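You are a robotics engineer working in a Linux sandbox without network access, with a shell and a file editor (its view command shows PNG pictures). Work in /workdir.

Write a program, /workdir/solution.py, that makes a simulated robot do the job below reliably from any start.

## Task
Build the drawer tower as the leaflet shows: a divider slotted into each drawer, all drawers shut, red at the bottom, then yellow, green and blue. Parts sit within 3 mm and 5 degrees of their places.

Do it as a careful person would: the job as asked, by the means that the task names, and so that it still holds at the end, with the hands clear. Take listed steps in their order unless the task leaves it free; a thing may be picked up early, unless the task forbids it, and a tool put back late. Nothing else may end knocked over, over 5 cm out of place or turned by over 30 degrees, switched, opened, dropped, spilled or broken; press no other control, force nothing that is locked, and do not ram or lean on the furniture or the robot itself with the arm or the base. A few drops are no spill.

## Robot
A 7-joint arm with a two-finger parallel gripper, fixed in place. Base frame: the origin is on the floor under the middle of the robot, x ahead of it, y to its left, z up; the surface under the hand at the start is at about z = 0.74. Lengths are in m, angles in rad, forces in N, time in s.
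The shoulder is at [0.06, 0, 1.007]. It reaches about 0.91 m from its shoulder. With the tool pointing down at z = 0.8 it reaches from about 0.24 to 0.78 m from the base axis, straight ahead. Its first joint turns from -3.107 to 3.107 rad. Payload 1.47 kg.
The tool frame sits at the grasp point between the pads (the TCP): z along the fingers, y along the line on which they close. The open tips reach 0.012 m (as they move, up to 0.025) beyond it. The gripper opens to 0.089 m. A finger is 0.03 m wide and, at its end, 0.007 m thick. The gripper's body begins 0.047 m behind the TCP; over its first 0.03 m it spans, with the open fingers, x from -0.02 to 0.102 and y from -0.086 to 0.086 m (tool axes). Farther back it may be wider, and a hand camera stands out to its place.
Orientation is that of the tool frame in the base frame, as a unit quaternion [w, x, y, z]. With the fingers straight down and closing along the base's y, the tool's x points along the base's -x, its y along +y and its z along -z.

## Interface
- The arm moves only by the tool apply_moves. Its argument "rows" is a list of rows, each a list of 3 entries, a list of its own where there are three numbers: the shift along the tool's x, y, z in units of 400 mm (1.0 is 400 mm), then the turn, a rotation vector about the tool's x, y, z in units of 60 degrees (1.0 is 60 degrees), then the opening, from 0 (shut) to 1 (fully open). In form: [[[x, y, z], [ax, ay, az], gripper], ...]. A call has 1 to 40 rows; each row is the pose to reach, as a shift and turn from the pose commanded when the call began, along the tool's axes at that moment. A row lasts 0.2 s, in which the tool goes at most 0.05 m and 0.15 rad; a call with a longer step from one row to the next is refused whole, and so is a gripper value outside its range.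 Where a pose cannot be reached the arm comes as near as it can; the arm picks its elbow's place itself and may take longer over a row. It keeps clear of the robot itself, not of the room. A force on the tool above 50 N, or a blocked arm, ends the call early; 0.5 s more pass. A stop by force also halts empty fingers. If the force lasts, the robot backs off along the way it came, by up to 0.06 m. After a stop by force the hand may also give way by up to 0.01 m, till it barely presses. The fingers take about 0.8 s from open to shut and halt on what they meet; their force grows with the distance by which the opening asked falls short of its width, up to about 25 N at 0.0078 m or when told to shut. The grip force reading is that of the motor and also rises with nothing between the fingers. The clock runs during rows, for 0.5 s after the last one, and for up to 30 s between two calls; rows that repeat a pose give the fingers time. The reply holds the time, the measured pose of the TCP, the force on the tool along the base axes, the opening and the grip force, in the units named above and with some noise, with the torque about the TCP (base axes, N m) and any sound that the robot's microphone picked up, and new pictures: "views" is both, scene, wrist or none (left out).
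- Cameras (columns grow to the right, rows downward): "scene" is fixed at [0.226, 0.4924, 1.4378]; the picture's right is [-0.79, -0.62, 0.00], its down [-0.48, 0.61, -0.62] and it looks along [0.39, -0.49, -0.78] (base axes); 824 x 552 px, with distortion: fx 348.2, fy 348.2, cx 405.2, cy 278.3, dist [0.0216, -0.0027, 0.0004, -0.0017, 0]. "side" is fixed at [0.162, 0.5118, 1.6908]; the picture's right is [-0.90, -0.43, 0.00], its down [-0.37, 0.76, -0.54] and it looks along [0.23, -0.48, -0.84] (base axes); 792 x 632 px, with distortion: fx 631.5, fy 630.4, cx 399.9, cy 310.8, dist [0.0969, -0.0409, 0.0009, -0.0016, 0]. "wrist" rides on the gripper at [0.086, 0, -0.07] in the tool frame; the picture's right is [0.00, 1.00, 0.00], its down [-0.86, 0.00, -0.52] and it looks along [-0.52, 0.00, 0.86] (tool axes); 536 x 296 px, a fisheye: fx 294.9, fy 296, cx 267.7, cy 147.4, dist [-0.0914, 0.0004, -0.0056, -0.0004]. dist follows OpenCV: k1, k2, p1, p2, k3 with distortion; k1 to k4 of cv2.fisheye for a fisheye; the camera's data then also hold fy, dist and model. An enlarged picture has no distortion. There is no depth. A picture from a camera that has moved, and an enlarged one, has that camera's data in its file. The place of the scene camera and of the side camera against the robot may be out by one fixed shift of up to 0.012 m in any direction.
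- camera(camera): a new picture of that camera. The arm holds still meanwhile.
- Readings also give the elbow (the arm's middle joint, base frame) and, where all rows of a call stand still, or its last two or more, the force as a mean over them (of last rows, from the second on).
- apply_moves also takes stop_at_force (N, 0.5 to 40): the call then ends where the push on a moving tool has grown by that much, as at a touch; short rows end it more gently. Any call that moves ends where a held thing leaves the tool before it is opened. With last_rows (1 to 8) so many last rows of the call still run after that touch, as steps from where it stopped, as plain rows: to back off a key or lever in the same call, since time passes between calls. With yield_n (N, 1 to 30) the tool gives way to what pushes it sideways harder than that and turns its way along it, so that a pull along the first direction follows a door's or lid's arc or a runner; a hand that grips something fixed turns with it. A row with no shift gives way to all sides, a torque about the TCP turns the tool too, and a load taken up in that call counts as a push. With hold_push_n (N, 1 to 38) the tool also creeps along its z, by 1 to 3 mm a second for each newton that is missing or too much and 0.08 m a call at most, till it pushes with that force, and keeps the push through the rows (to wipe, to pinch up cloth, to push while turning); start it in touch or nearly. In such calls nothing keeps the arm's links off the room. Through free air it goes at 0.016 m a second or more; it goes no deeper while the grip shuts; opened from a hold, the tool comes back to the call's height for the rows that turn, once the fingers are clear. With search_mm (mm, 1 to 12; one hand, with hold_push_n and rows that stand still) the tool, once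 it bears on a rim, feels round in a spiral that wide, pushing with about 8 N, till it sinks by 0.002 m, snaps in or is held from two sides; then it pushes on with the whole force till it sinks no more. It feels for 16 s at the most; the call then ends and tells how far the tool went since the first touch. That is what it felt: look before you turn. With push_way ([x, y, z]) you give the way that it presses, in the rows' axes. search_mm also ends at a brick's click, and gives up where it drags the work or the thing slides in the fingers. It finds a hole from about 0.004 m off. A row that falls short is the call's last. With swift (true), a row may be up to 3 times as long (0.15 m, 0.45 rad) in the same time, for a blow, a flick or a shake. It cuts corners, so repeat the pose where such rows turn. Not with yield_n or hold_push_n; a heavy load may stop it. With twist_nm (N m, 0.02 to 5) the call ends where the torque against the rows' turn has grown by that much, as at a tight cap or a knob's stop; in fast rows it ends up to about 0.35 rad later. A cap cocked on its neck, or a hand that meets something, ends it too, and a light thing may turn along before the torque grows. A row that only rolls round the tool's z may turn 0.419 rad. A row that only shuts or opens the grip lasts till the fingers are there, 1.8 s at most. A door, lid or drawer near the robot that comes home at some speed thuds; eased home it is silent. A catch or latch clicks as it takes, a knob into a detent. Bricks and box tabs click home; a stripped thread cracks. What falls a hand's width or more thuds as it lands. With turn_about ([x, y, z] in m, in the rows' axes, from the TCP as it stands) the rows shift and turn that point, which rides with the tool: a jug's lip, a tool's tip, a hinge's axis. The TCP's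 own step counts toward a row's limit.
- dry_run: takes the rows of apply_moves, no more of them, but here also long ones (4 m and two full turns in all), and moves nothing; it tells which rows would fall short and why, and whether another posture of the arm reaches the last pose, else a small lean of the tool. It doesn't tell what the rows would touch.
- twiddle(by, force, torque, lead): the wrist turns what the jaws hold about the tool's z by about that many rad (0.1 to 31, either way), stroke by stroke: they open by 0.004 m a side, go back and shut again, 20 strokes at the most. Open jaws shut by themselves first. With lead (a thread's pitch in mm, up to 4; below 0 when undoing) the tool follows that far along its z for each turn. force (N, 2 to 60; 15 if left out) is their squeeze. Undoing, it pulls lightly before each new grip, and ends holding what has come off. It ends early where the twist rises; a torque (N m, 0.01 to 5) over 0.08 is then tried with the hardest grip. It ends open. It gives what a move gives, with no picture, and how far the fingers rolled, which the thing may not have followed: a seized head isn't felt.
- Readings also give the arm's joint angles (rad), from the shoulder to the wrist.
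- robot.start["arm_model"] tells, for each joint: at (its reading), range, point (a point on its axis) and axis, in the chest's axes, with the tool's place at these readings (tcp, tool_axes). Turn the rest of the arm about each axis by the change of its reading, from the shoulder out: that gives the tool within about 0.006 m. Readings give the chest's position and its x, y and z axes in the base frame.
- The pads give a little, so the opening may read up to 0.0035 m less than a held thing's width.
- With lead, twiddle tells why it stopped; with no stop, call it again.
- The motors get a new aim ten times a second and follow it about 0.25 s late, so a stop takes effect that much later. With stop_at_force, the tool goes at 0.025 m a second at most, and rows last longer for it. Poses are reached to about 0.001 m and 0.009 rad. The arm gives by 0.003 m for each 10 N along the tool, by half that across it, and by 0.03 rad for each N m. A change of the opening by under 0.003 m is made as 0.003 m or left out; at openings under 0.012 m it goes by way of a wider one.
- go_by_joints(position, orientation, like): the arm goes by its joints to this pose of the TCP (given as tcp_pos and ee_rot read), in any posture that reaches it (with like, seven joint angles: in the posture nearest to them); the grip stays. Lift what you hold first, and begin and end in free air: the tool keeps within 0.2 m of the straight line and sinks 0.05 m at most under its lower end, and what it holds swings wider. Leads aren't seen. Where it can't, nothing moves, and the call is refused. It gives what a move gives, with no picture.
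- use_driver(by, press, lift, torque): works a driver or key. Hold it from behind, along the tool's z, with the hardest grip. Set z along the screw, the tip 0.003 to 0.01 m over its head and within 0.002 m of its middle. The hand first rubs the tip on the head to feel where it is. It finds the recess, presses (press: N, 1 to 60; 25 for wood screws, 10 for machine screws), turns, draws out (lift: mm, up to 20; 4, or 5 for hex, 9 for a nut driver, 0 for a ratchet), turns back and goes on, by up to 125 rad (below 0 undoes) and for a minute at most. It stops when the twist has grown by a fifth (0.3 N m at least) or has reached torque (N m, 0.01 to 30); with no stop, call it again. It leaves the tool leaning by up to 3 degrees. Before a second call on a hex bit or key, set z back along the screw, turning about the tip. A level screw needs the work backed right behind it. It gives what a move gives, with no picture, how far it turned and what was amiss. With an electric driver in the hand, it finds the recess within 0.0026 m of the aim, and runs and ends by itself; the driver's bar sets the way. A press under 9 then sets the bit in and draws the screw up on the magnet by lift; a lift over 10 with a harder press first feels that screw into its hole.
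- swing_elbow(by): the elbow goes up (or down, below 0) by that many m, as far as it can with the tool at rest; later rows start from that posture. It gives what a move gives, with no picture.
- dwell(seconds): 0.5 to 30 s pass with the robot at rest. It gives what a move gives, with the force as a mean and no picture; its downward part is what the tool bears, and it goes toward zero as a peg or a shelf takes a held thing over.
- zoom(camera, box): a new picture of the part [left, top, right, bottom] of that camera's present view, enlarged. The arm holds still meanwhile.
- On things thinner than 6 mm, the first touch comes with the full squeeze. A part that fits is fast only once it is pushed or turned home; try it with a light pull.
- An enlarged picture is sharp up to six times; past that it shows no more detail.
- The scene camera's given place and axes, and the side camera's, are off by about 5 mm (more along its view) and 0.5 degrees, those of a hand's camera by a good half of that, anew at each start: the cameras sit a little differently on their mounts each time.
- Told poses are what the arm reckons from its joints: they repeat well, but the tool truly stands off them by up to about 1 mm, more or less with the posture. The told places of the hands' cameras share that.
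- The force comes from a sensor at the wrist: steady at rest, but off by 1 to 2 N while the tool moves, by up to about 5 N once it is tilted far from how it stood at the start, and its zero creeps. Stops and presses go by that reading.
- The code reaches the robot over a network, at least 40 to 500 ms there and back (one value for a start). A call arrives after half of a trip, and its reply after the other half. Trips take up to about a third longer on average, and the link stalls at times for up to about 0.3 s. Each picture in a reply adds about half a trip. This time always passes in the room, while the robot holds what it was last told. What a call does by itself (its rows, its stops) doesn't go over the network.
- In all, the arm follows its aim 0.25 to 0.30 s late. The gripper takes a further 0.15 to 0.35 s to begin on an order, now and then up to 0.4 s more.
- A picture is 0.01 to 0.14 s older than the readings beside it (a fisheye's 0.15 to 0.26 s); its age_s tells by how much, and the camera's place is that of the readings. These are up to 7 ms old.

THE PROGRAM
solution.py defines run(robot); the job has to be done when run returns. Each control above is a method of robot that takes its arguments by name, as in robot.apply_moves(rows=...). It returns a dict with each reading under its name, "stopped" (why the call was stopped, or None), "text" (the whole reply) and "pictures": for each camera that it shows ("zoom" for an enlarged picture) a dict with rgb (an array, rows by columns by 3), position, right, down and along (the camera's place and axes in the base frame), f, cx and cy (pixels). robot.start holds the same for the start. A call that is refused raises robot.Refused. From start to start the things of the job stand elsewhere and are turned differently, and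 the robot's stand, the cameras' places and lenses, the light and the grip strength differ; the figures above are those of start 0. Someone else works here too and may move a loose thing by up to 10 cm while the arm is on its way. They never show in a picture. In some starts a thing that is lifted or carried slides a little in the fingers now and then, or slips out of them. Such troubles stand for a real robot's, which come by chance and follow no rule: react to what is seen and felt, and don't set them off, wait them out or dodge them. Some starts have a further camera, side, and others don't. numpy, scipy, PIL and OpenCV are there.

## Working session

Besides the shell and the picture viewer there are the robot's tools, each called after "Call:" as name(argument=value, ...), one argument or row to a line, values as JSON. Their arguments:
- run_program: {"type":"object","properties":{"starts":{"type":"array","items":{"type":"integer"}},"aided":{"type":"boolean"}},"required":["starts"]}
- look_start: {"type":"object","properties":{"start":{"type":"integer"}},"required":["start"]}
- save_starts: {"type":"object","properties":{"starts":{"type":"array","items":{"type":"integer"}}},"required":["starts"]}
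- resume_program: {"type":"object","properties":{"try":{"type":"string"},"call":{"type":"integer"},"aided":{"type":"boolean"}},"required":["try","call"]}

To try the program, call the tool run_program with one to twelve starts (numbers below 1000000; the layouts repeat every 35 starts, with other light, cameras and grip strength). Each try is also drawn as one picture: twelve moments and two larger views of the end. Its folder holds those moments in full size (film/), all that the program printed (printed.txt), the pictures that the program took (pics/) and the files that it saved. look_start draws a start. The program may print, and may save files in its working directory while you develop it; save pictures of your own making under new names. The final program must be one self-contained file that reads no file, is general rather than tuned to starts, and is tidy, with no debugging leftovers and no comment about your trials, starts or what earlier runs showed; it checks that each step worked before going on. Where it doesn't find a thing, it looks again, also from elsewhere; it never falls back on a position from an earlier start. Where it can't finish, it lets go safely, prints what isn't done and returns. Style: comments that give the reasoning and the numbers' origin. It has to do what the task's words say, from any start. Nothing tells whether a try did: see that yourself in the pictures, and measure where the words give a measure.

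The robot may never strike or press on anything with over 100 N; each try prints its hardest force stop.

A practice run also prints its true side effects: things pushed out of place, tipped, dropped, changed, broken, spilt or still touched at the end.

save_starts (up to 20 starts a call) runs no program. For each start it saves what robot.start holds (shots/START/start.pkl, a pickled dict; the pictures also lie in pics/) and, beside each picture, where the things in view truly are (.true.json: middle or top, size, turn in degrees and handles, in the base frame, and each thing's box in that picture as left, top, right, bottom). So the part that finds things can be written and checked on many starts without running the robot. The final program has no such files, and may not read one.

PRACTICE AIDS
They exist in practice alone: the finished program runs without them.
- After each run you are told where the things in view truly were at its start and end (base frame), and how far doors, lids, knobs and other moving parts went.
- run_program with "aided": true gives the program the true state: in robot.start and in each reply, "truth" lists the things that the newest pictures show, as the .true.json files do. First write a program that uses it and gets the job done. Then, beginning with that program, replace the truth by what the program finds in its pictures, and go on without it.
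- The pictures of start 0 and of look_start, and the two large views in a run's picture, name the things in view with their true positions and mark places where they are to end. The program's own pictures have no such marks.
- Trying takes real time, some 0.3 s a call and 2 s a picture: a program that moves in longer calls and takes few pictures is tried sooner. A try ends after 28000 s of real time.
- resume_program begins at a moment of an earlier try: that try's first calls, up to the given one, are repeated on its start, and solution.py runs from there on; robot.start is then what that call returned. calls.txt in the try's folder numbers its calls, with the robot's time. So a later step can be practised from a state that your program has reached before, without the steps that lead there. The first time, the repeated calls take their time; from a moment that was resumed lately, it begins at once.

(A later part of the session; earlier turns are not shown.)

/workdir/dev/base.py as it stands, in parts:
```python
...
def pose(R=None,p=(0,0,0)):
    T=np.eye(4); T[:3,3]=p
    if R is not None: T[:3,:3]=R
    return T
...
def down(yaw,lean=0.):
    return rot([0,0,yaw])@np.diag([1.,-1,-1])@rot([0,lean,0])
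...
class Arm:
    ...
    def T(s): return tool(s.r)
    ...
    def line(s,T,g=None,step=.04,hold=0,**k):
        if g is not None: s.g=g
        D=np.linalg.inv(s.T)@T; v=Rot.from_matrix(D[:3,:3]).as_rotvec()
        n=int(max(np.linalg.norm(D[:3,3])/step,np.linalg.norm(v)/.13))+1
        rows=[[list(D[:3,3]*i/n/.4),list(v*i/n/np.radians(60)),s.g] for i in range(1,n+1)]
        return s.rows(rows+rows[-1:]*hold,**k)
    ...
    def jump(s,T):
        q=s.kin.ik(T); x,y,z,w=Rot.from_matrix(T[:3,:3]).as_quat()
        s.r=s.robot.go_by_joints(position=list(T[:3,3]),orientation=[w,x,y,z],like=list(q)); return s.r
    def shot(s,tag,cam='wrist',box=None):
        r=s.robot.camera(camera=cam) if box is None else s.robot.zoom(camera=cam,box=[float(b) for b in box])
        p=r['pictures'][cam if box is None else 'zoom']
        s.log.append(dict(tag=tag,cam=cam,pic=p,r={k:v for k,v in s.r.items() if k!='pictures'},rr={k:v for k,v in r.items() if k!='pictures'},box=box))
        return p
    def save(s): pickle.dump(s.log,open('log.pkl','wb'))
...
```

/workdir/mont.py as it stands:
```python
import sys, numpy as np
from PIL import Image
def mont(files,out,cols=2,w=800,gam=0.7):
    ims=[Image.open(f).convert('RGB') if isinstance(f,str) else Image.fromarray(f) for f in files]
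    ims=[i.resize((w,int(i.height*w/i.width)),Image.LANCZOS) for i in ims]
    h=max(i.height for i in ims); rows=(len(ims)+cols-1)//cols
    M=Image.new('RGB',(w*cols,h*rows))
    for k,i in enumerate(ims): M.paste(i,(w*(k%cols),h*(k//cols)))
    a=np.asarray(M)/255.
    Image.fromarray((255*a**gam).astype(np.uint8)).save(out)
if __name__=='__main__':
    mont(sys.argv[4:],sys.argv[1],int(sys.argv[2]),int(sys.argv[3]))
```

View /workdir/m1.png

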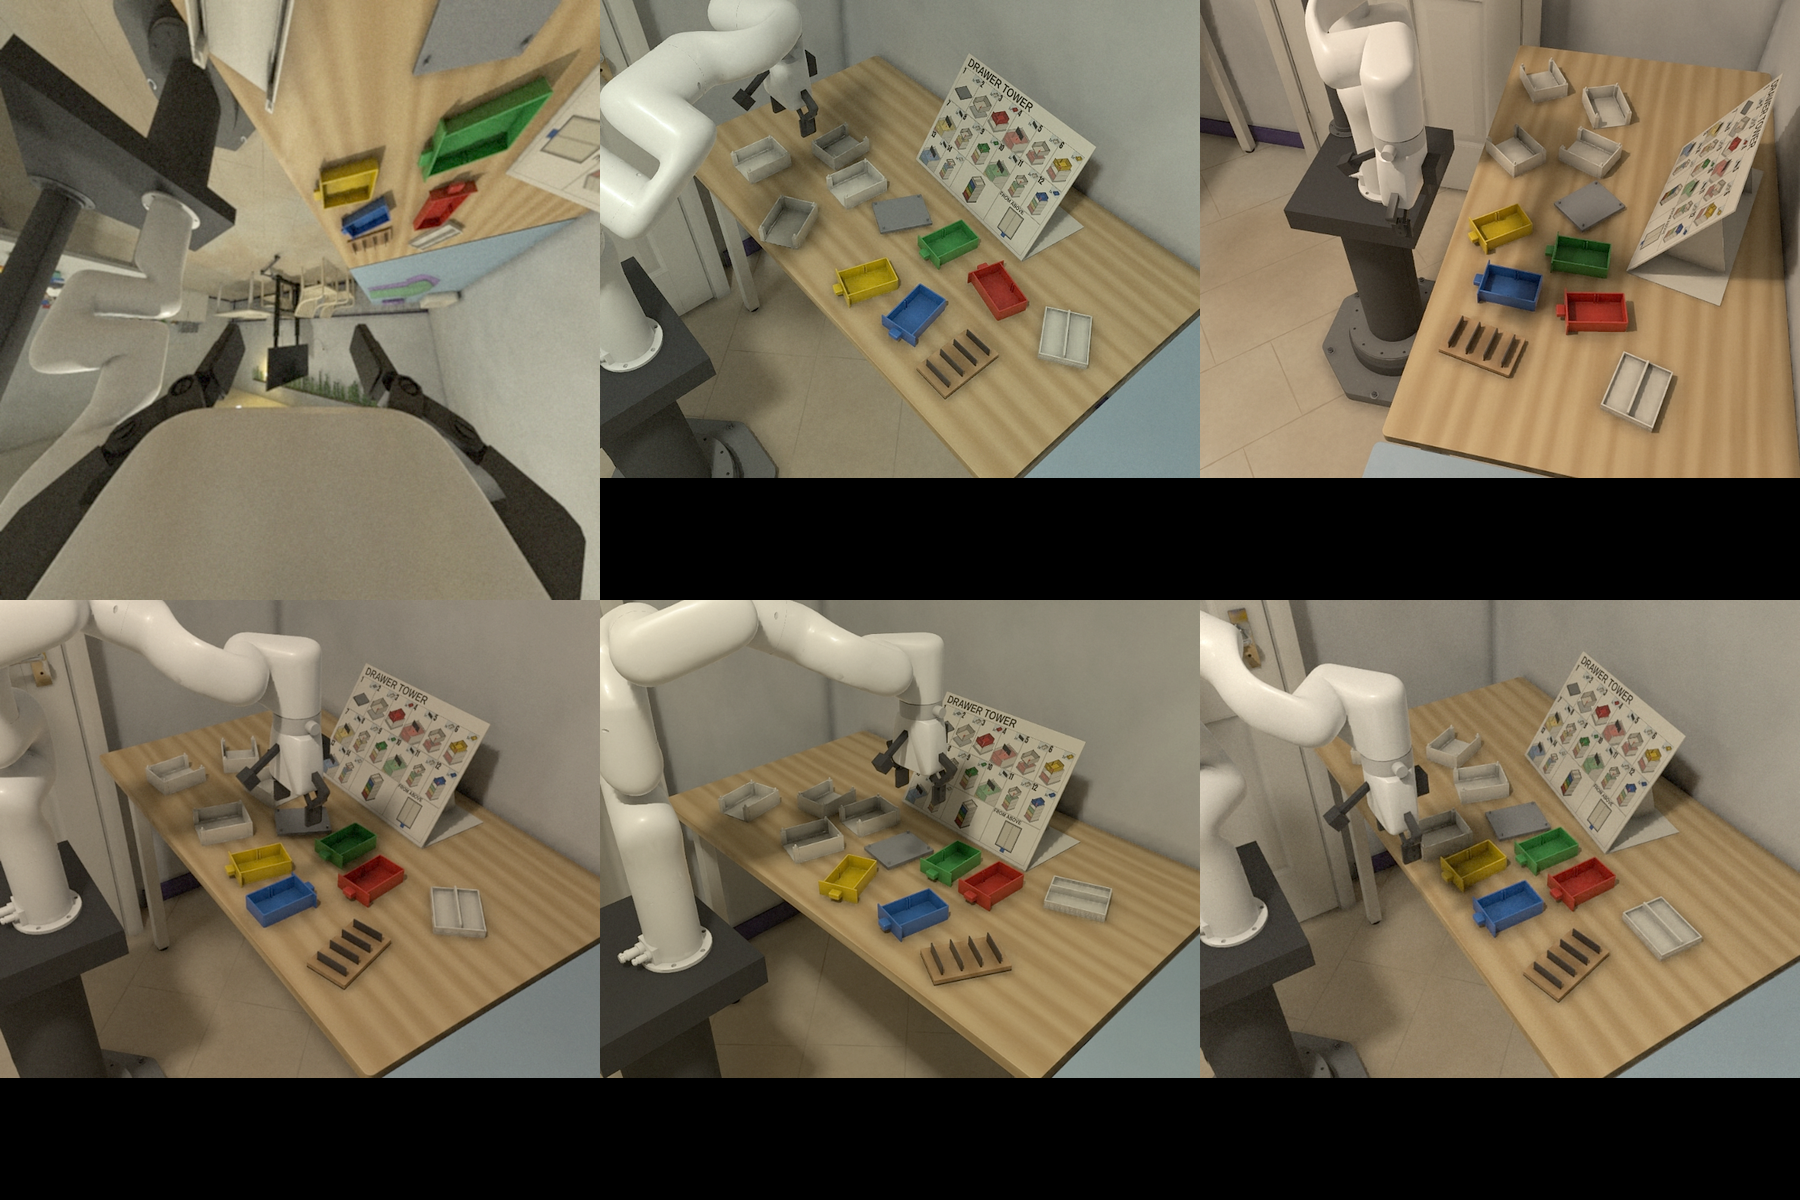

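```bash
cd /workdir; cat > dev/e5.py <<'E'
def run(robot):
    a=Arm(robot); np.set_printoptions(suppress=True,linewidth=150)
    U=a.T.copy(); U[2,3]=1.12; a.line(U)
    def st(az,r=.51,z=1.14,yaw=0,lean=.54): return pose(down(az+yaw,lean),[.06+r*np.cos(az),r*np.sin(az),z])
    a.jump(st(-.8))
    for az in(-.8,-.4,0,.4,.8):
        a.line(st(az),hold=2); a.shot('s',box=[98,0,438,296])
        if az==0: a.shot('w',box=[40,0,496,296])
    a.line(st(.3,.45,1.0,1.2,0)); a.line(st(.3,.45,.93,1.3,0),hold=2); a.shot('c',box=[120,0,416,296])
    a.line(st(0,.45,1.0,0,0)); a.line(st(-.3,.45,.93,-1.3,0),hold=2); a.shot('c',box=[120,0,416,296])
    a.save()
E
cat dev/base.py dev/e5.py > solution.py
```

```text
(no output)
```

Call:
run_program(
  starts=[1,2,4,5,8,12,13,16,17,19],
  aided=true,
)

```text
start 1: the program ran to its end; ended at 28 s after 19 calls; force stops 0; side effects: none; picture: runs/008_start1/film.png
truly, at the start (base frame, m): weighted foot plate middle [0.451, 0.024, 0.749], turned -36.0 degrees; tier frame middle [0.349, 0.185, 0.763], turned -78.0 degrees; red stacking drawer middle [0.544, -0.239, 0.757], turned -89.0 degrees; black divider middle [0.36, -0.384, 0.758], turned -81.0 degrees; tier frame middle [0.528, 0.17, 0.763], turned -95.0 degrees; yellow stacking drawer middle [0.356, -0.124, 0.757], turned -93.0 degrees; black divider middle [0.396, -0.379, 0.758], turned -81.0 degrees; tier frame middle [0.363, 0.361, 0.763], turned 42.0 degrees; green stacking drawer middle [0.549, -0.126, 0.757], turned -90.0 degrees; black divider middle [0.431, -0.373, 0.758], turned -81.0 degrees; tier frame middle [0.546, 0.357, 0.763], turned -7.0 degrees; blue stacking drawer middle [0.36, -0.244, 0.757], turned -91.0 degrees;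 black divider middle [0.467, -0.367, 0.758], turned -81.0 degrees; tower top cover middle [0.708, -0.265, 0.754], turned -177.0 degrees; drawer tower leaflet middle [0.766, 0.139, 0.873], turned -90.0 degrees; divider block middle [0.414, -0.376, 0.746], turned -81.0 degrees
truly, at the end (base frame, m): weighted foot plate middle [0.451, 0.024, 0.749], turned -36.0 degrees; tier frame middle [0.349, 0.185, 0.763], turned -78.0 degrees; red stacking drawer middle [0.544, -0.239, 0.757], turned -89.0 degrees; black divider middle [0.36, -0.384, 0.758], turned -81.0 degrees; tier frame middle [0.528, 0.17, 0.763], turned -95.0 degrees; yellow stacking drawer middle [0.356, -0.124, 0.757], turned -93.0 degrees; black divider middle [0.396, -0.379, 0.758], turned -81.0 degrees; tier frame middle [0.363, 0.361, 0.763], turned 42.0 degrees; green stacking drawer middle [0.549, -0.126, 0.757], turned -90.0 degrees; black divider middle [0.431, -0.373, 0.758], turned -81.0 degrees; tier frame middle [0.546, 0.357, 0.763], turned -7.0 degrees; blue stacking drawer middle [0.36, -0.244, 0.757], turned -91.0 degrees; black divider middle [0.467, -0.367, 0.758], turned -81.0 degrees; tower top cover middle [0.708, -0.265, 0.754], turned -177.0 degrees; divider block middle [0.414, -0.376, 0.746], turned -81.0 degrees; drawer tower leaflet middle [0.766, 0.139, 0.873], turned -90.0 degrees

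start 2: the program ran to its end; ended at 27 s after 19 calls; force stops 0; side effects: none; picture: runs/008_start2/film.png
truly, at the start (base frame, m): weighted foot plate middle [0.705, -0.071, 0.749], turned -116.0 degrees; tier frame middle [0.478, 0.067, 0.763], turned -58.0 degrees; red stacking drawer middle [0.712, -0.38, 0.757], turned 164.0 degrees; black divider middle [0.474, -0.455, 0.758], turned -90.0 degrees; tier frame middle [0.678, 0.07, 0.763], turned -95.0 degrees; yellow stacking drawer middle [0.504, -0.185, 0.757], turned -108.0 degrees; black divider middle [0.51, -0.455, 0.758], turned -90.0 degrees; tier frame middle [0.546, 0.299, 0.763], turned -92.0 degrees; green stacking drawer middle [0.714, -0.219, 0.757], turned -98.0 degrees; black divider middle [0.546, -0.455, 0.758], turned -90.0 degrees; tier frame middle [0.733, 0.212, 0.763], turned 93.0 degrees; blue stacking drawer middle [0.527, -0.321, 0.757], turned -79.0 degrees; black divider middle [0.582, -0.455, 0.758], turned -90.0 degrees; tower top cover middle [0.732, -0.553, 0.754], turned 125.0 degrees
truly, at the end (base frame, m): weighted foot plate middle [0.705, -0.071, 0.749], turned -116.0 degrees; tier frame middle [0.478, 0.067, 0.763], turned -58.0 degrees; red stacking drawer middle [0.712, -0.38, 0.757], turned 164.0 degrees; black divider middle [0.474, -0.455, 0.758], turned -90.0 degrees; tier frame middle [0.678, 0.07, 0.763], turned -95.0 degrees; yellow stacking drawer middle [0.504, -0.185, 0.757], turned -108.0 degrees; black divider middle [0.51, -0.455, 0.758], turned -90.0 degrees; tier frame middle [0.546, 0.299, 0.763], turned -92.0 degrees; green stacking drawer middle [0.714, -0.219, 0.757], turned -98.0 degrees; black divider middle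 [0.546, -0.455, 0.758], turned -90.0 degrees; tier frame middle [0.733, 0.212, 0.763], turned 93.0 degrees; blue stacking drawer middle [0.527, -0.321, 0.757], turned -79.0 degrees; black divider middle [0.582, -0.455, 0.758], turned -90.0 degrees; tower top cover middle [0.732, -0.553, 0.754], turned 125.0 degrees; divider block middle [0.528, -0.455, 0.746], turned -90.0 degrees
truly, parts that move: door lever turns from 0 (shut) to 40 (open) degrees: -0 at the start, -0 to -0 on the way, -0 at the end

start 4: the program ran to its end; ended at 30 s after 19 calls; force stops 0; side effects: none; picture: runs/008_start4/film.png
truly, at the start (base frame, m): weighted foot plate middle [0.737, 0.08, 0.749], turned -85.0 degrees; tier frame middle [0.547, 0.1, 0.763], turned -20.0 degrees; red stacking drawer middle [0.852, -0.196, 0.757], turned -84.0 degrees; black divider middle [0.504, -0.345, 0.758], turned -80.0 degrees; tier frame middle [0.703, 0.222, 0.763], turned -101.0 degrees; yellow stacking drawer middle [0.607, -0.054, 0.757], turned 87.0 degrees; black divider middle [0.539, -0.338, 0.758], turned -80.0 degrees; tier frame middle [0.563, 0.371, 0.763], turned 135.0 degrees; green stacking drawer middle [0.771, -0.061, 0.757], turned 102.0 degrees; black divider middle [0.575, -0.332, 0.758], turned -80.0 degrees; tier frame middle [0.713, 0.471, 0.763], turned -179.0 degrees; blue stacking drawer middle [0.637, -0.201, 0.757], turned -109.0 degrees; black divider middle [0.61, -0.326, 0.758], turned -80.0 degrees; tower top cover middle [0.832, -0.406, 0.754], turned -90.0 degrees
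truly, at the end (base frame, m): weighted foot plate middle [0.737, 0.08, 0.749], turned -85.0 degrees; tier frame middle [0.547, 0.1, 0.763], turned -20.0 degrees; red stacking drawer middle [0.852, -0.196, 0.757], turned -84.0 degrees; black divider middle [0.504, -0.345, 0.758], turned -80.0 degrees; tier frame middle [0.703, 0.222, 0.763], turned -101.0 degrees; yellow stacking drawer middle [0.607, -0.054, 0.757], turned 87.0 degrees; black divider middle [0.539, -0.338, 0.758], turned -80.0 degrees; tier frame middle [0.563, 0.371, 0.763], turned 135.0 degrees; green stacking drawer middle [0.771, -0.061, 0.757], turned 102.0 degrees; black divider middle [0.575, -0.332, 0.758], turned -80.0 degrees; tier frame middle [0.713, 0.471, 0.763], turned -179.0 degrees; blue stacking drawer middle [0.637, -0.201, 0.757], turned -109.0 degrees; black divider middle [0.61, -0.326, 0.758], turned -80.0 degrees; tower top cover middle [0.832, -0.406, 0.754], turned -90.0 degrees; divider block middle [0.557, -0.335, 0.746], turned -80.0 degrees
truly, parts that move: door lever turns from 0 (shut) to 40 (open) degrees: -0 at the start, -0 to -0 on the way, -0 at the end

start 5: the program ran to its end; ended at 26 s after 19 calls; force stops 0; side effects: none; picture: runs/008_start5/film.png
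truly, at the start (base frame, m): weighted foot plate middle [0.65, 0.018, 0.749], turned 111.0 degrees; tier frame middle [0.494, 0.025, 0.763], turned -164.0 degrees; red stacking drawer middle [0.818, -0.26, 0.757], turned -135.0 degrees; black divider middle [0.441, -0.357, 0.758], turned -103.0 degrees; tier frame middle [0.666, 0.178, 0.763], turned -146.0 degrees; yellow stacking drawer middle [0.464, -0.112, 0.757], turned -87.0 degrees; black divider middle [0.477, -0.365, 0.758], turned -103.0 degrees; tier frame middle [0.491, 0.303, 0.763], turned 45.0 degrees; green stacking drawer middle [0.645, -0.139, 0.757], turned -89.0 degrees; black divider middle [0.512, -0.373, 0.758], turned -103.0 degrees; tier frame middle [0.642, 0.351, 0.763], turned -1.0 degrees; blue stacking drawer middle [0.443, -0.234, 0.757], turned -96.0 degrees; black divider middle [0.547, -0.382, 0.758], turned -103.0 degrees; tower top cover middle [0.678, -0.439, 0.754], turned 58.0 degrees; divider block middle [0.494, -0.369, 0.746], turned -103.0 degrees
truly, at the end (base frame, m): weighted foot plate middle [0.65, 0.018, 0.749], turned 111.0 degrees; tier frame middle [0.494, 0.025, 0.763], turned -164.0 degrees; red stacking drawer middle [0.818, -0.26, 0.757], turned -135.0 degrees; black divider middle [0.441, -0.357, 0.758], turned -103.0 degrees; tier frame middle [0.666, 0.178, 0.763], turned -146.0 degrees; yellow stacking drawer middle [0.464, -0.112, 0.757], turned -87.0 degrees; black divider middle [0.477, -0.365, 0.758], turned -103.0 degrees; tier frame middle [0.491, 0.303, 0.763], turned 45.0 degrees; green stacking drawer middle [0.645, -0.139, 0.757], turned -89.0 degrees; black divider middle [0.512, -0.373, 0.758], turned -103.0 degrees; tier frame middle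 [0.642, 0.351, 0.763], turned -1.0 degrees; blue stacking drawer middle [0.443, -0.234, 0.757], turned -96.0 degrees; black divider middle [0.547, -0.382, 0.758], turned -103.0 degrees; tower top cover middle [0.678, -0.439, 0.754], turned 58.0 degrees; divider block middle [0.494, -0.369, 0.746], turned -103.0 degrees

start 8: the program ran to its end; ended at 31 s after 19 calls; force stops 0; side effects: none; picture: runs/008_start8/film.png
truly, at the start (base frame, m): weighted foot plate middle [0.589, -0.034, 0.749], turned 79.0 degrees; tier frame middle [0.62, 0.139, 0.763], turned 46.0 degrees; red stacking drawer middle [0.779, -0.339, 0.757], turned -40.0 degrees; black divider middle [0.5, -0.446, 0.758], turned -94.0 degrees; tier frame middle [0.791, 0.037, 0.763], turned 88.0 degrees; yellow stacking drawer middle [0.544, -0.165, 0.757], turned -82.0 degrees; black divider middle [0.536, -0.448, 0.758], turned -94.0 degrees; tier frame middle [0.538, 0.378, 0.763], turned -86.0 degrees; green stacking drawer middle [0.749, -0.185, 0.757], turned -93.0 degrees; black divider middle [0.572, -0.451, 0.758], turned -94.0 degrees; tier frame middle [0.707, 0.324, 0.763], turned 56.0 degrees; blue stacking drawer middle [0.587, -0.292, 0.757], turned -92.0 degrees; black divider middle [0.608, -0.453, 0.758], turned -94.0 degrees; tower top cover middle [0.724, -0.532, 0.754], turned -57.0 degrees; divider block middle [0.554, -0.45, 0.746], turned -94.0 degrees
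truly, at the end (base frame, m): weighted foot plate middle [0.589, -0.034, 0.749], turned 79.0 degrees; tier frame middle [0.62, 0.139, 0.763], turned 46.0 degrees; red stacking drawer middle [0.779, -0.339, 0.757], turned -40.0 degrees; black divider middle [0.5, -0.446, 0.758], turned -94.0 degrees; tier frame middle [0.791, 0.037, 0.763], turned 88.0 degrees; yellow stacking drawer middle [0.544, -0.165, 0.757], turned -82.0 degrees; black divider middle [0.536, -0.448, 0.758], turned -94.0 degrees; tier frame middle [0.538, 0.378, 0.763], turned -86.0 degrees; green stacking drawer middle [0.749, -0.185, 0.757], turned -93.0 degrees; black divider middle [0.572, -0.451, 0.758], turned -94.0 degrees; tier frame middle [0.707, 0.324, 0.763], turned 56.0 degrees; blue stacking drawer middle [0.587, -0.292, 0.757], turned -92.0 degrees; black divider middle [0.608, -0.453, 0.758], turned -94.0 degrees; tower top cover middle [0.724, -0.532, 0.754], turned -57.0 degrees; divider block middle [0.554, -0.45, 0.746], turned -94.0 degrees
truly, parts that move: door lever turns from 0 (shut) to 40 (open) degrees: -0 at the start, -0 to -0 on the way, -0 at the end

start 12: the program ran to its end; ended at 28 s after 19 calls; force stops 0; side effects: none; picture: runs/008_start12/film.png
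truly, at the start (base frame, m): weighted foot plate middle [0.532, 0.072, 0.749], turned -105.0 degrees; tier frame middle [0.314, 0.174, 0.763], turned -164.0 degrees; red stacking drawer middle [0.571, -0.212, 0.757], turned -88.0 degrees; black divider middle [0.315, -0.357, 0.758], turned -76.0 degrees; tier frame middle [0.493, 0.246, 0.763], turned 162.0 degrees; yellow stacking drawer middle [0.378, 0.01, 0.757], turned 172.0 degrees; black divider middle [0.35, -0.348, 0.758], turned -76.0 degrees; tier frame middle [0.387, 0.486, 0.763], turned -164.0 degrees; green stacking drawer middle [0.527, -0.07, 0.757], turned 93.0 degrees; black divider middle [0.385, -0.34, 0.758], turned -76.0 degrees; tier frame middle [0.647, 0.417, 0.763], turned -37.0 degrees; blue stacking drawer middle [0.364, -0.171, 0.757], turned -72.0 degrees; black divider middle [0.42, -0.331, 0.758], turned -76.0 degrees; tower top cover middle [0.603, -0.374, 0.754], turned 110.0 degrees; divider block middle [0.367, -0.344, 0.746], turned -76.0 degrees; drawer tower leaflet middle [0.749, 0.074, 0.873], turned -83.0 degrees
truly, at the end (base frame, m): weighted foot plate middle [0.532, 0.072, 0.749], turned -105.0 degrees; tier frame middle [0.314, 0.174, 0.763], turned -164.0 degrees; red stacking drawer middle [0.571, -0.212, 0.757], turned -88.0 degrees; black divider middle [0.315, -0.357, 0.758], turned -76.0 degrees; tier frame middle [0.493, 0.246, 0.763], turned 162.0 degrees; yellow stacking drawer middle [0.378, 0.01, 0.757], turned 172.0 degrees; black divider middle [0.35, -0.348, 0.758], turned -76.0 degrees; tier frame middle [0.387, 0.486, 0.763], turned -164.0 degrees; green stacking drawer middle [0.527, -0.07, 0.757], turned 93.0 degrees; black divider middle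 [0.385, -0.34, 0.758], turned -76.0 degrees; tier frame middle [0.647, 0.417, 0.763], turned -37.0 degrees; blue stacking drawer middle [0.364, -0.171, 0.757], turned -72.0 degrees; black divider middle [0.42, -0.331, 0.758], turned -76.0 degrees; tower top cover middle [0.603, -0.374, 0.754], turned 110.0 degrees; divider block middle [0.367, -0.344, 0.746], turned -76.0 degrees; drawer tower leaflet middle [0.749, 0.074, 0.873], turned -83.0 degrees

start 13: the program ran to its end; ended at 28 s after 19 calls; force stops 0; side effects: none; picture: runs/008_start13/film.png
truly, at the start (base frame, m): weighted foot plate middle [0.451, -0.077, 0.749], turned -52.0 degrees; tier frame middle [0.524, 0.065, 0.763], turned -91.0 degrees; red stacking drawer middle [0.623, -0.341, 0.757], turned -90.0 degrees; black divider middle [0.438, -0.514, 0.758], turned -75.0 degrees; tier frame middle [0.655, 0.023, 0.763], turned 0.0 degrees; yellow stacking drawer middle [0.455, -0.229, 0.757], turned -89.0 degrees; black divider middle [0.473, -0.505, 0.758], turned -75.0 degrees; tier frame middle [0.445, 0.251, 0.763], turned -154.0 degrees; green stacking drawer middle [0.624, -0.161, 0.757], turned -82.0 degrees; black divider middle [0.508, -0.495, 0.758], turned -75.0 degrees; tier frame middle [0.695, 0.167, 0.763], turned 99.0 degrees; blue stacking drawer middle [0.46, -0.346, 0.757], turned -92.0 degrees; black divider middle [0.543, -0.486, 0.758], turned -75.0 degrees; tower top cover middle [0.759, -0.516, 0.754], turned -43.0 degrees; divider block middle [0.49, -0.5, 0.746], turned -75.0 degrees
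truly, at the end (base frame, m): weighted foot plate middle [0.451, -0.077, 0.749], turned -52.0 degrees; tier frame middle [0.524, 0.065, 0.763], turned -91.0 degrees; red stacking drawer middle [0.623, -0.341, 0.757], turned -90.0 degrees; black divider middle [0.438, -0.514, 0.758], turned -75.0 degrees; tier frame middle [0.655, 0.023, 0.763], turned 0.0 degrees; yellow stacking drawer middle [0.455, -0.229, 0.757], turned -89.0 degrees; black divider middle [0.473, -0.505, 0.758], turned -75.0 degrees; tier frame middle [0.445, 0.251, 0.763], turned -154.0 degrees; green stacking drawer middle [0.624, -0.161, 0.757], turned -82.0 degrees; black divider middle [0.508, -0.495, 0.758], turned -75.0 degrees; tier frame middle [0.695, 0.167, 0.763], turned 99.0 degrees; blue stacking drawer middle [0.46, -0.346, 0.757], turned -92.0 degrees; black divider middle [0.543, -0.486, 0.758], turned -75.0 degrees; tower top cover middle [0.759, -0.516, 0.754], turned -43.0 degrees; drawer tower leaflet middle [0.846, -0.165, 0.873], turned -96.0 degrees; divider block middle [0.49, -0.5, 0.746], turned -75.0 degrees
truly, parts that move: door lever turns from 0 (shut) to 40 (open) degrees: -0 at the start, -0 to -0 on the way, -0 at the end

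start 16: the program ran to its end; ended at 30 s after 19 calls; force stops 0; side effects: none; picture: runs/008_start16/film.png
truly, at the start (base frame, m): weighted foot plate middle [0.577, -0.045, 0.749], turned -100.0 degrees; tier frame middle [0.447, 0.109, 0.763], turned -105.0 degrees; red stacking drawer middle [0.608, -0.287, 0.757], turned -92.0 degrees; black divider middle [0.366, -0.367, 0.758], turned -118.0 degrees; tier frame middle [0.618, 0.103, 0.763], turned -98.0 degrees; yellow stacking drawer middle [0.411, -0.068, 0.757], turned -67.0 degrees; black divider middle [0.398, -0.384, 0.758], turned -118.0 degrees; tier frame middle [0.446, 0.37, 0.763], turned -76.0 degrees; green stacking drawer middle [0.609, -0.174, 0.757], turned -87.0 degrees; black divider middle [0.43, -0.401, 0.758], turned -118.0 degrees; tier frame middle [0.596, 0.246, 0.763], turned 97.0 degrees; blue stacking drawer middle [0.424, -0.241, 0.757], turned -102.0 degrees; black divider middle [0.462, -0.418, 0.758], turned -118.0 degrees; tower top cover middle [0.713, -0.43, 0.754], turned -157.0 degrees; divider block middle [0.414, -0.393, 0.746], turned -118.0 degrees; drawer tower leaflet middle [0.828, -0.092, 0.873], turned -94.0 degrees
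truly, at the end (base frame, m): weighted foot plate middle [0.577, -0.045, 0.749], turned -100.0 degrees; tier frame middle [0.447, 0.109, 0.763], turned -105.0 degrees; red stacking drawer middle [0.608, -0.287, 0.757], turned -92.0 degrees; black divider middle [0.366, -0.367, 0.758], turned -118.0 degrees; tier frame middle [0.618, 0.103, 0.763], turned -98.0 degrees; yellow stacking drawer middle [0.411, -0.068, 0.757], turned -67.0 degrees; black divider middle [0.398, -0.384, 0.758], turned -118.0 degrees; tier frame middle [0.446, 0.37, 0.763], turned -76.0 degrees; green stacking drawer middle [0.609, -0.174, 0.757], turned -87.0 degrees; black divider middle [0.43, -0.401, 0.758], turned -118.0 degrees; tier frame middle [0.596, 0.246, 0.763], turned 97.0 degrees; blue stacking drawer middle [0.424, -0.241, 0.757], turned -102.0 degrees; black divider middle [0.462, -0.418, 0.758], turned -118.0 degrees; tower top cover middle [0.713, -0.43, 0.754], turned -157.0 degrees; divider block middle [0.414, -0.393, 0.746], turned -118.0 degrees; drawer tower leaflet middle [0.828, -0.092, 0.873], turned -94.0 degrees

start 17: the program ran to its end; ended at 36 s after 19 calls; force stops 0; side effects: none; picture: runs/008_start17/film.png
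truly, at the start (base frame, m): weighted foot plate middle [0.555, 0.014, 0.749], turned -77.0 degrees; tier frame middle [0.332, 0.165, 0.763], turned 8.0 degrees; red stacking drawer middle [0.528, -0.232, 0.757], turned -89.0 degrees; black divider middle [0.397, -0.352, 0.758], turned -119.0 degrees; tier frame middle [0.544, 0.166, 0.763], turned -90.0 degrees; yellow stacking drawer middle [0.366, -0.019, 0.757], turned -124.0 degrees; black divider middle [0.429, -0.37, 0.758], turned -119.0 degrees; tier frame middle [0.375, 0.347, 0.763], turned -61.0 degrees; green stacking drawer middle [0.538, -0.121, 0.757], turned -87.0 degrees; black divider middle [0.46, -0.387, 0.758], turned -119.0 degrees; tier frame middle [0.563, 0.388, 0.763], turned -99.0 degrees; blue stacking drawer middle [0.39, -0.223, 0.757], turned 1.0 degrees; black divider middle [0.492, -0.405, 0.758], turned -119.0 degrees; tower top cover middle [0.642, -0.426, 0.754], turned -119.0 degrees; divider block middle [0.445, -0.379, 0.746], turned -119.0 degrees
truly, at the end (base frame, m): weighted foot plate middle [0.555, 0.014, 0.749], turned -77.0 degrees; tier frame middle [0.332, 0.165, 0.763], turned 8.0 degrees; red stacking drawer middle [0.528, -0.232, 0.757], turned -89.0 degrees; black divider middle [0.397, -0.352, 0.758], turned -119.0 degrees; tier frame middle [0.544, 0.166, 0.763], turned -90.0 degrees; yellow stacking drawer middle [0.366, -0.019, 0.757], turned -124.0 degrees; black divider middle [0.429, -0.37, 0.758], turned -119.0 degrees; tier frame middle [0.375, 0.347, 0.763], turned -61.0 degrees; green stacking drawer middle [0.538, -0.121, 0.757], turned -87.0 degrees; black divider middle [0.46, -0.387, 0.758], turned -119.0 degrees; tier frame middle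 [0.563, 0.388, 0.763], turned -99.0 degrees; blue stacking drawer middle [0.39, -0.223, 0.757], turned 1.0 degrees; black divider middle [0.492, -0.405, 0.758], turned -119.0 degrees; tower top cover middle [0.642, -0.426, 0.754], turned -119.0 degrees; drawer tower leaflet middle [0.759, -0.049, 0.873], turned -95.0 degrees; divider block middle [0.445, -0.379, 0.746], turned -119.0 degrees

start 19: the program ran to its end; ended at 26 s after 19 calls; force stops 0; side effects: none; picture: runs/008_start19/film.png
truly, at the start (base frame, m): weighted foot plate middle [0.701, 0.041, 0.749], turned -92.0 degrees; tier frame middle [0.473, 0.068, 0.763], turned -178.0 degrees; red stacking drawer middle [0.689, -0.24, 0.757], turned -95.0 degrees; black divider middle [0.469, -0.404, 0.758], turned -68.0 degrees; tier frame middle [0.599, 0.21, 0.763], turned -86.0 degrees; yellow stacking drawer middle [0.494, -0.061, 0.757], turned -94.0 degrees; black divider middle [0.503, -0.391, 0.758], turned -68.0 degrees; tier frame middle [0.539, 0.383, 0.763], turned 74.0 degrees; green stacking drawer middle [0.706, -0.111, 0.757], turned -93.0 degrees; black divider middle [0.536, -0.377, 0.758], turned -68.0 degrees; tier frame middle [0.777, 0.319, 0.763], turned 21.0 degrees; blue stacking drawer middle [0.516, -0.195, 0.757], turned -102.0 degrees; black divider middle [0.57, -0.363, 0.758], turned -68.0 degrees; tower top cover middle [0.743, -0.383, 0.754], turned -152.0 degrees
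truly, at the end (base frame, m): weighted foot plate middle [0.701, 0.041, 0.749], turned -92.0 degrees; tier frame middle [0.473, 0.068, 0.763], turned -178.0 degrees; red stacking drawer middle [0.689, -0.24, 0.757], turned -95.0 degrees; black divider middle [0.469, -0.404, 0.758], turned -68.0 degrees; tier frame middle [0.599, 0.21, 0.763], turned -86.0 degrees; yellow stacking drawer middle [0.494, -0.061, 0.757], turned -94.0 degrees; black divider middle [0.503, -0.391, 0.758], turned -68.0 degrees; tier frame middle [0.539, 0.383, 0.763], turned 74.0 degrees; green stacking drawer middle [0.706, -0.111, 0.757], turned -93.0 degrees; black divider middle [0.536, -0.377, 0.758], turned -68.0 degrees; tier frame middle [0.777, 0.319, 0.763], turned 21.0 degrees; blue stacking drawer middle [0.516, -0.195, 0.757], turned -102.0 degrees; black divider middle [0.57, -0.363, 0.758], turned -68.0 degrees; tower top cover middle [0.743, -0.383, 0.754], turned -152.0 degrees; divider block middle [0.52, -0.384, 0.746], turned -68.0 degrees; drawer tower leaflet middle [0.912, -0.047, 0.873], turned -86.0 degrees
truly, parts that move: door lever turns from 0 (shut) to 40 (open) degrees: -0 at the start, -0 to -0 on the way, -0 at the end
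```

```bash
cd /workdir
python3 - <<'E'
import pickle,numpy as np
from mont import mont
ims=[]
for s in (2,4,12,17):
    L=pickle.load(open(f'runs/008_start{s}/log.pkl','rb'))
    ims+=[L[i]['pic']['rgb'] for i in (0,1,2,3,6)]
print([l['pic']['f'] for l in L])
mont(ims,'m1.png',5,380,1.0)
E
```

```text
[334.8, 334.8, 334.8, 192.8, 334.8, 334.8, 407.8, 407.8]
```

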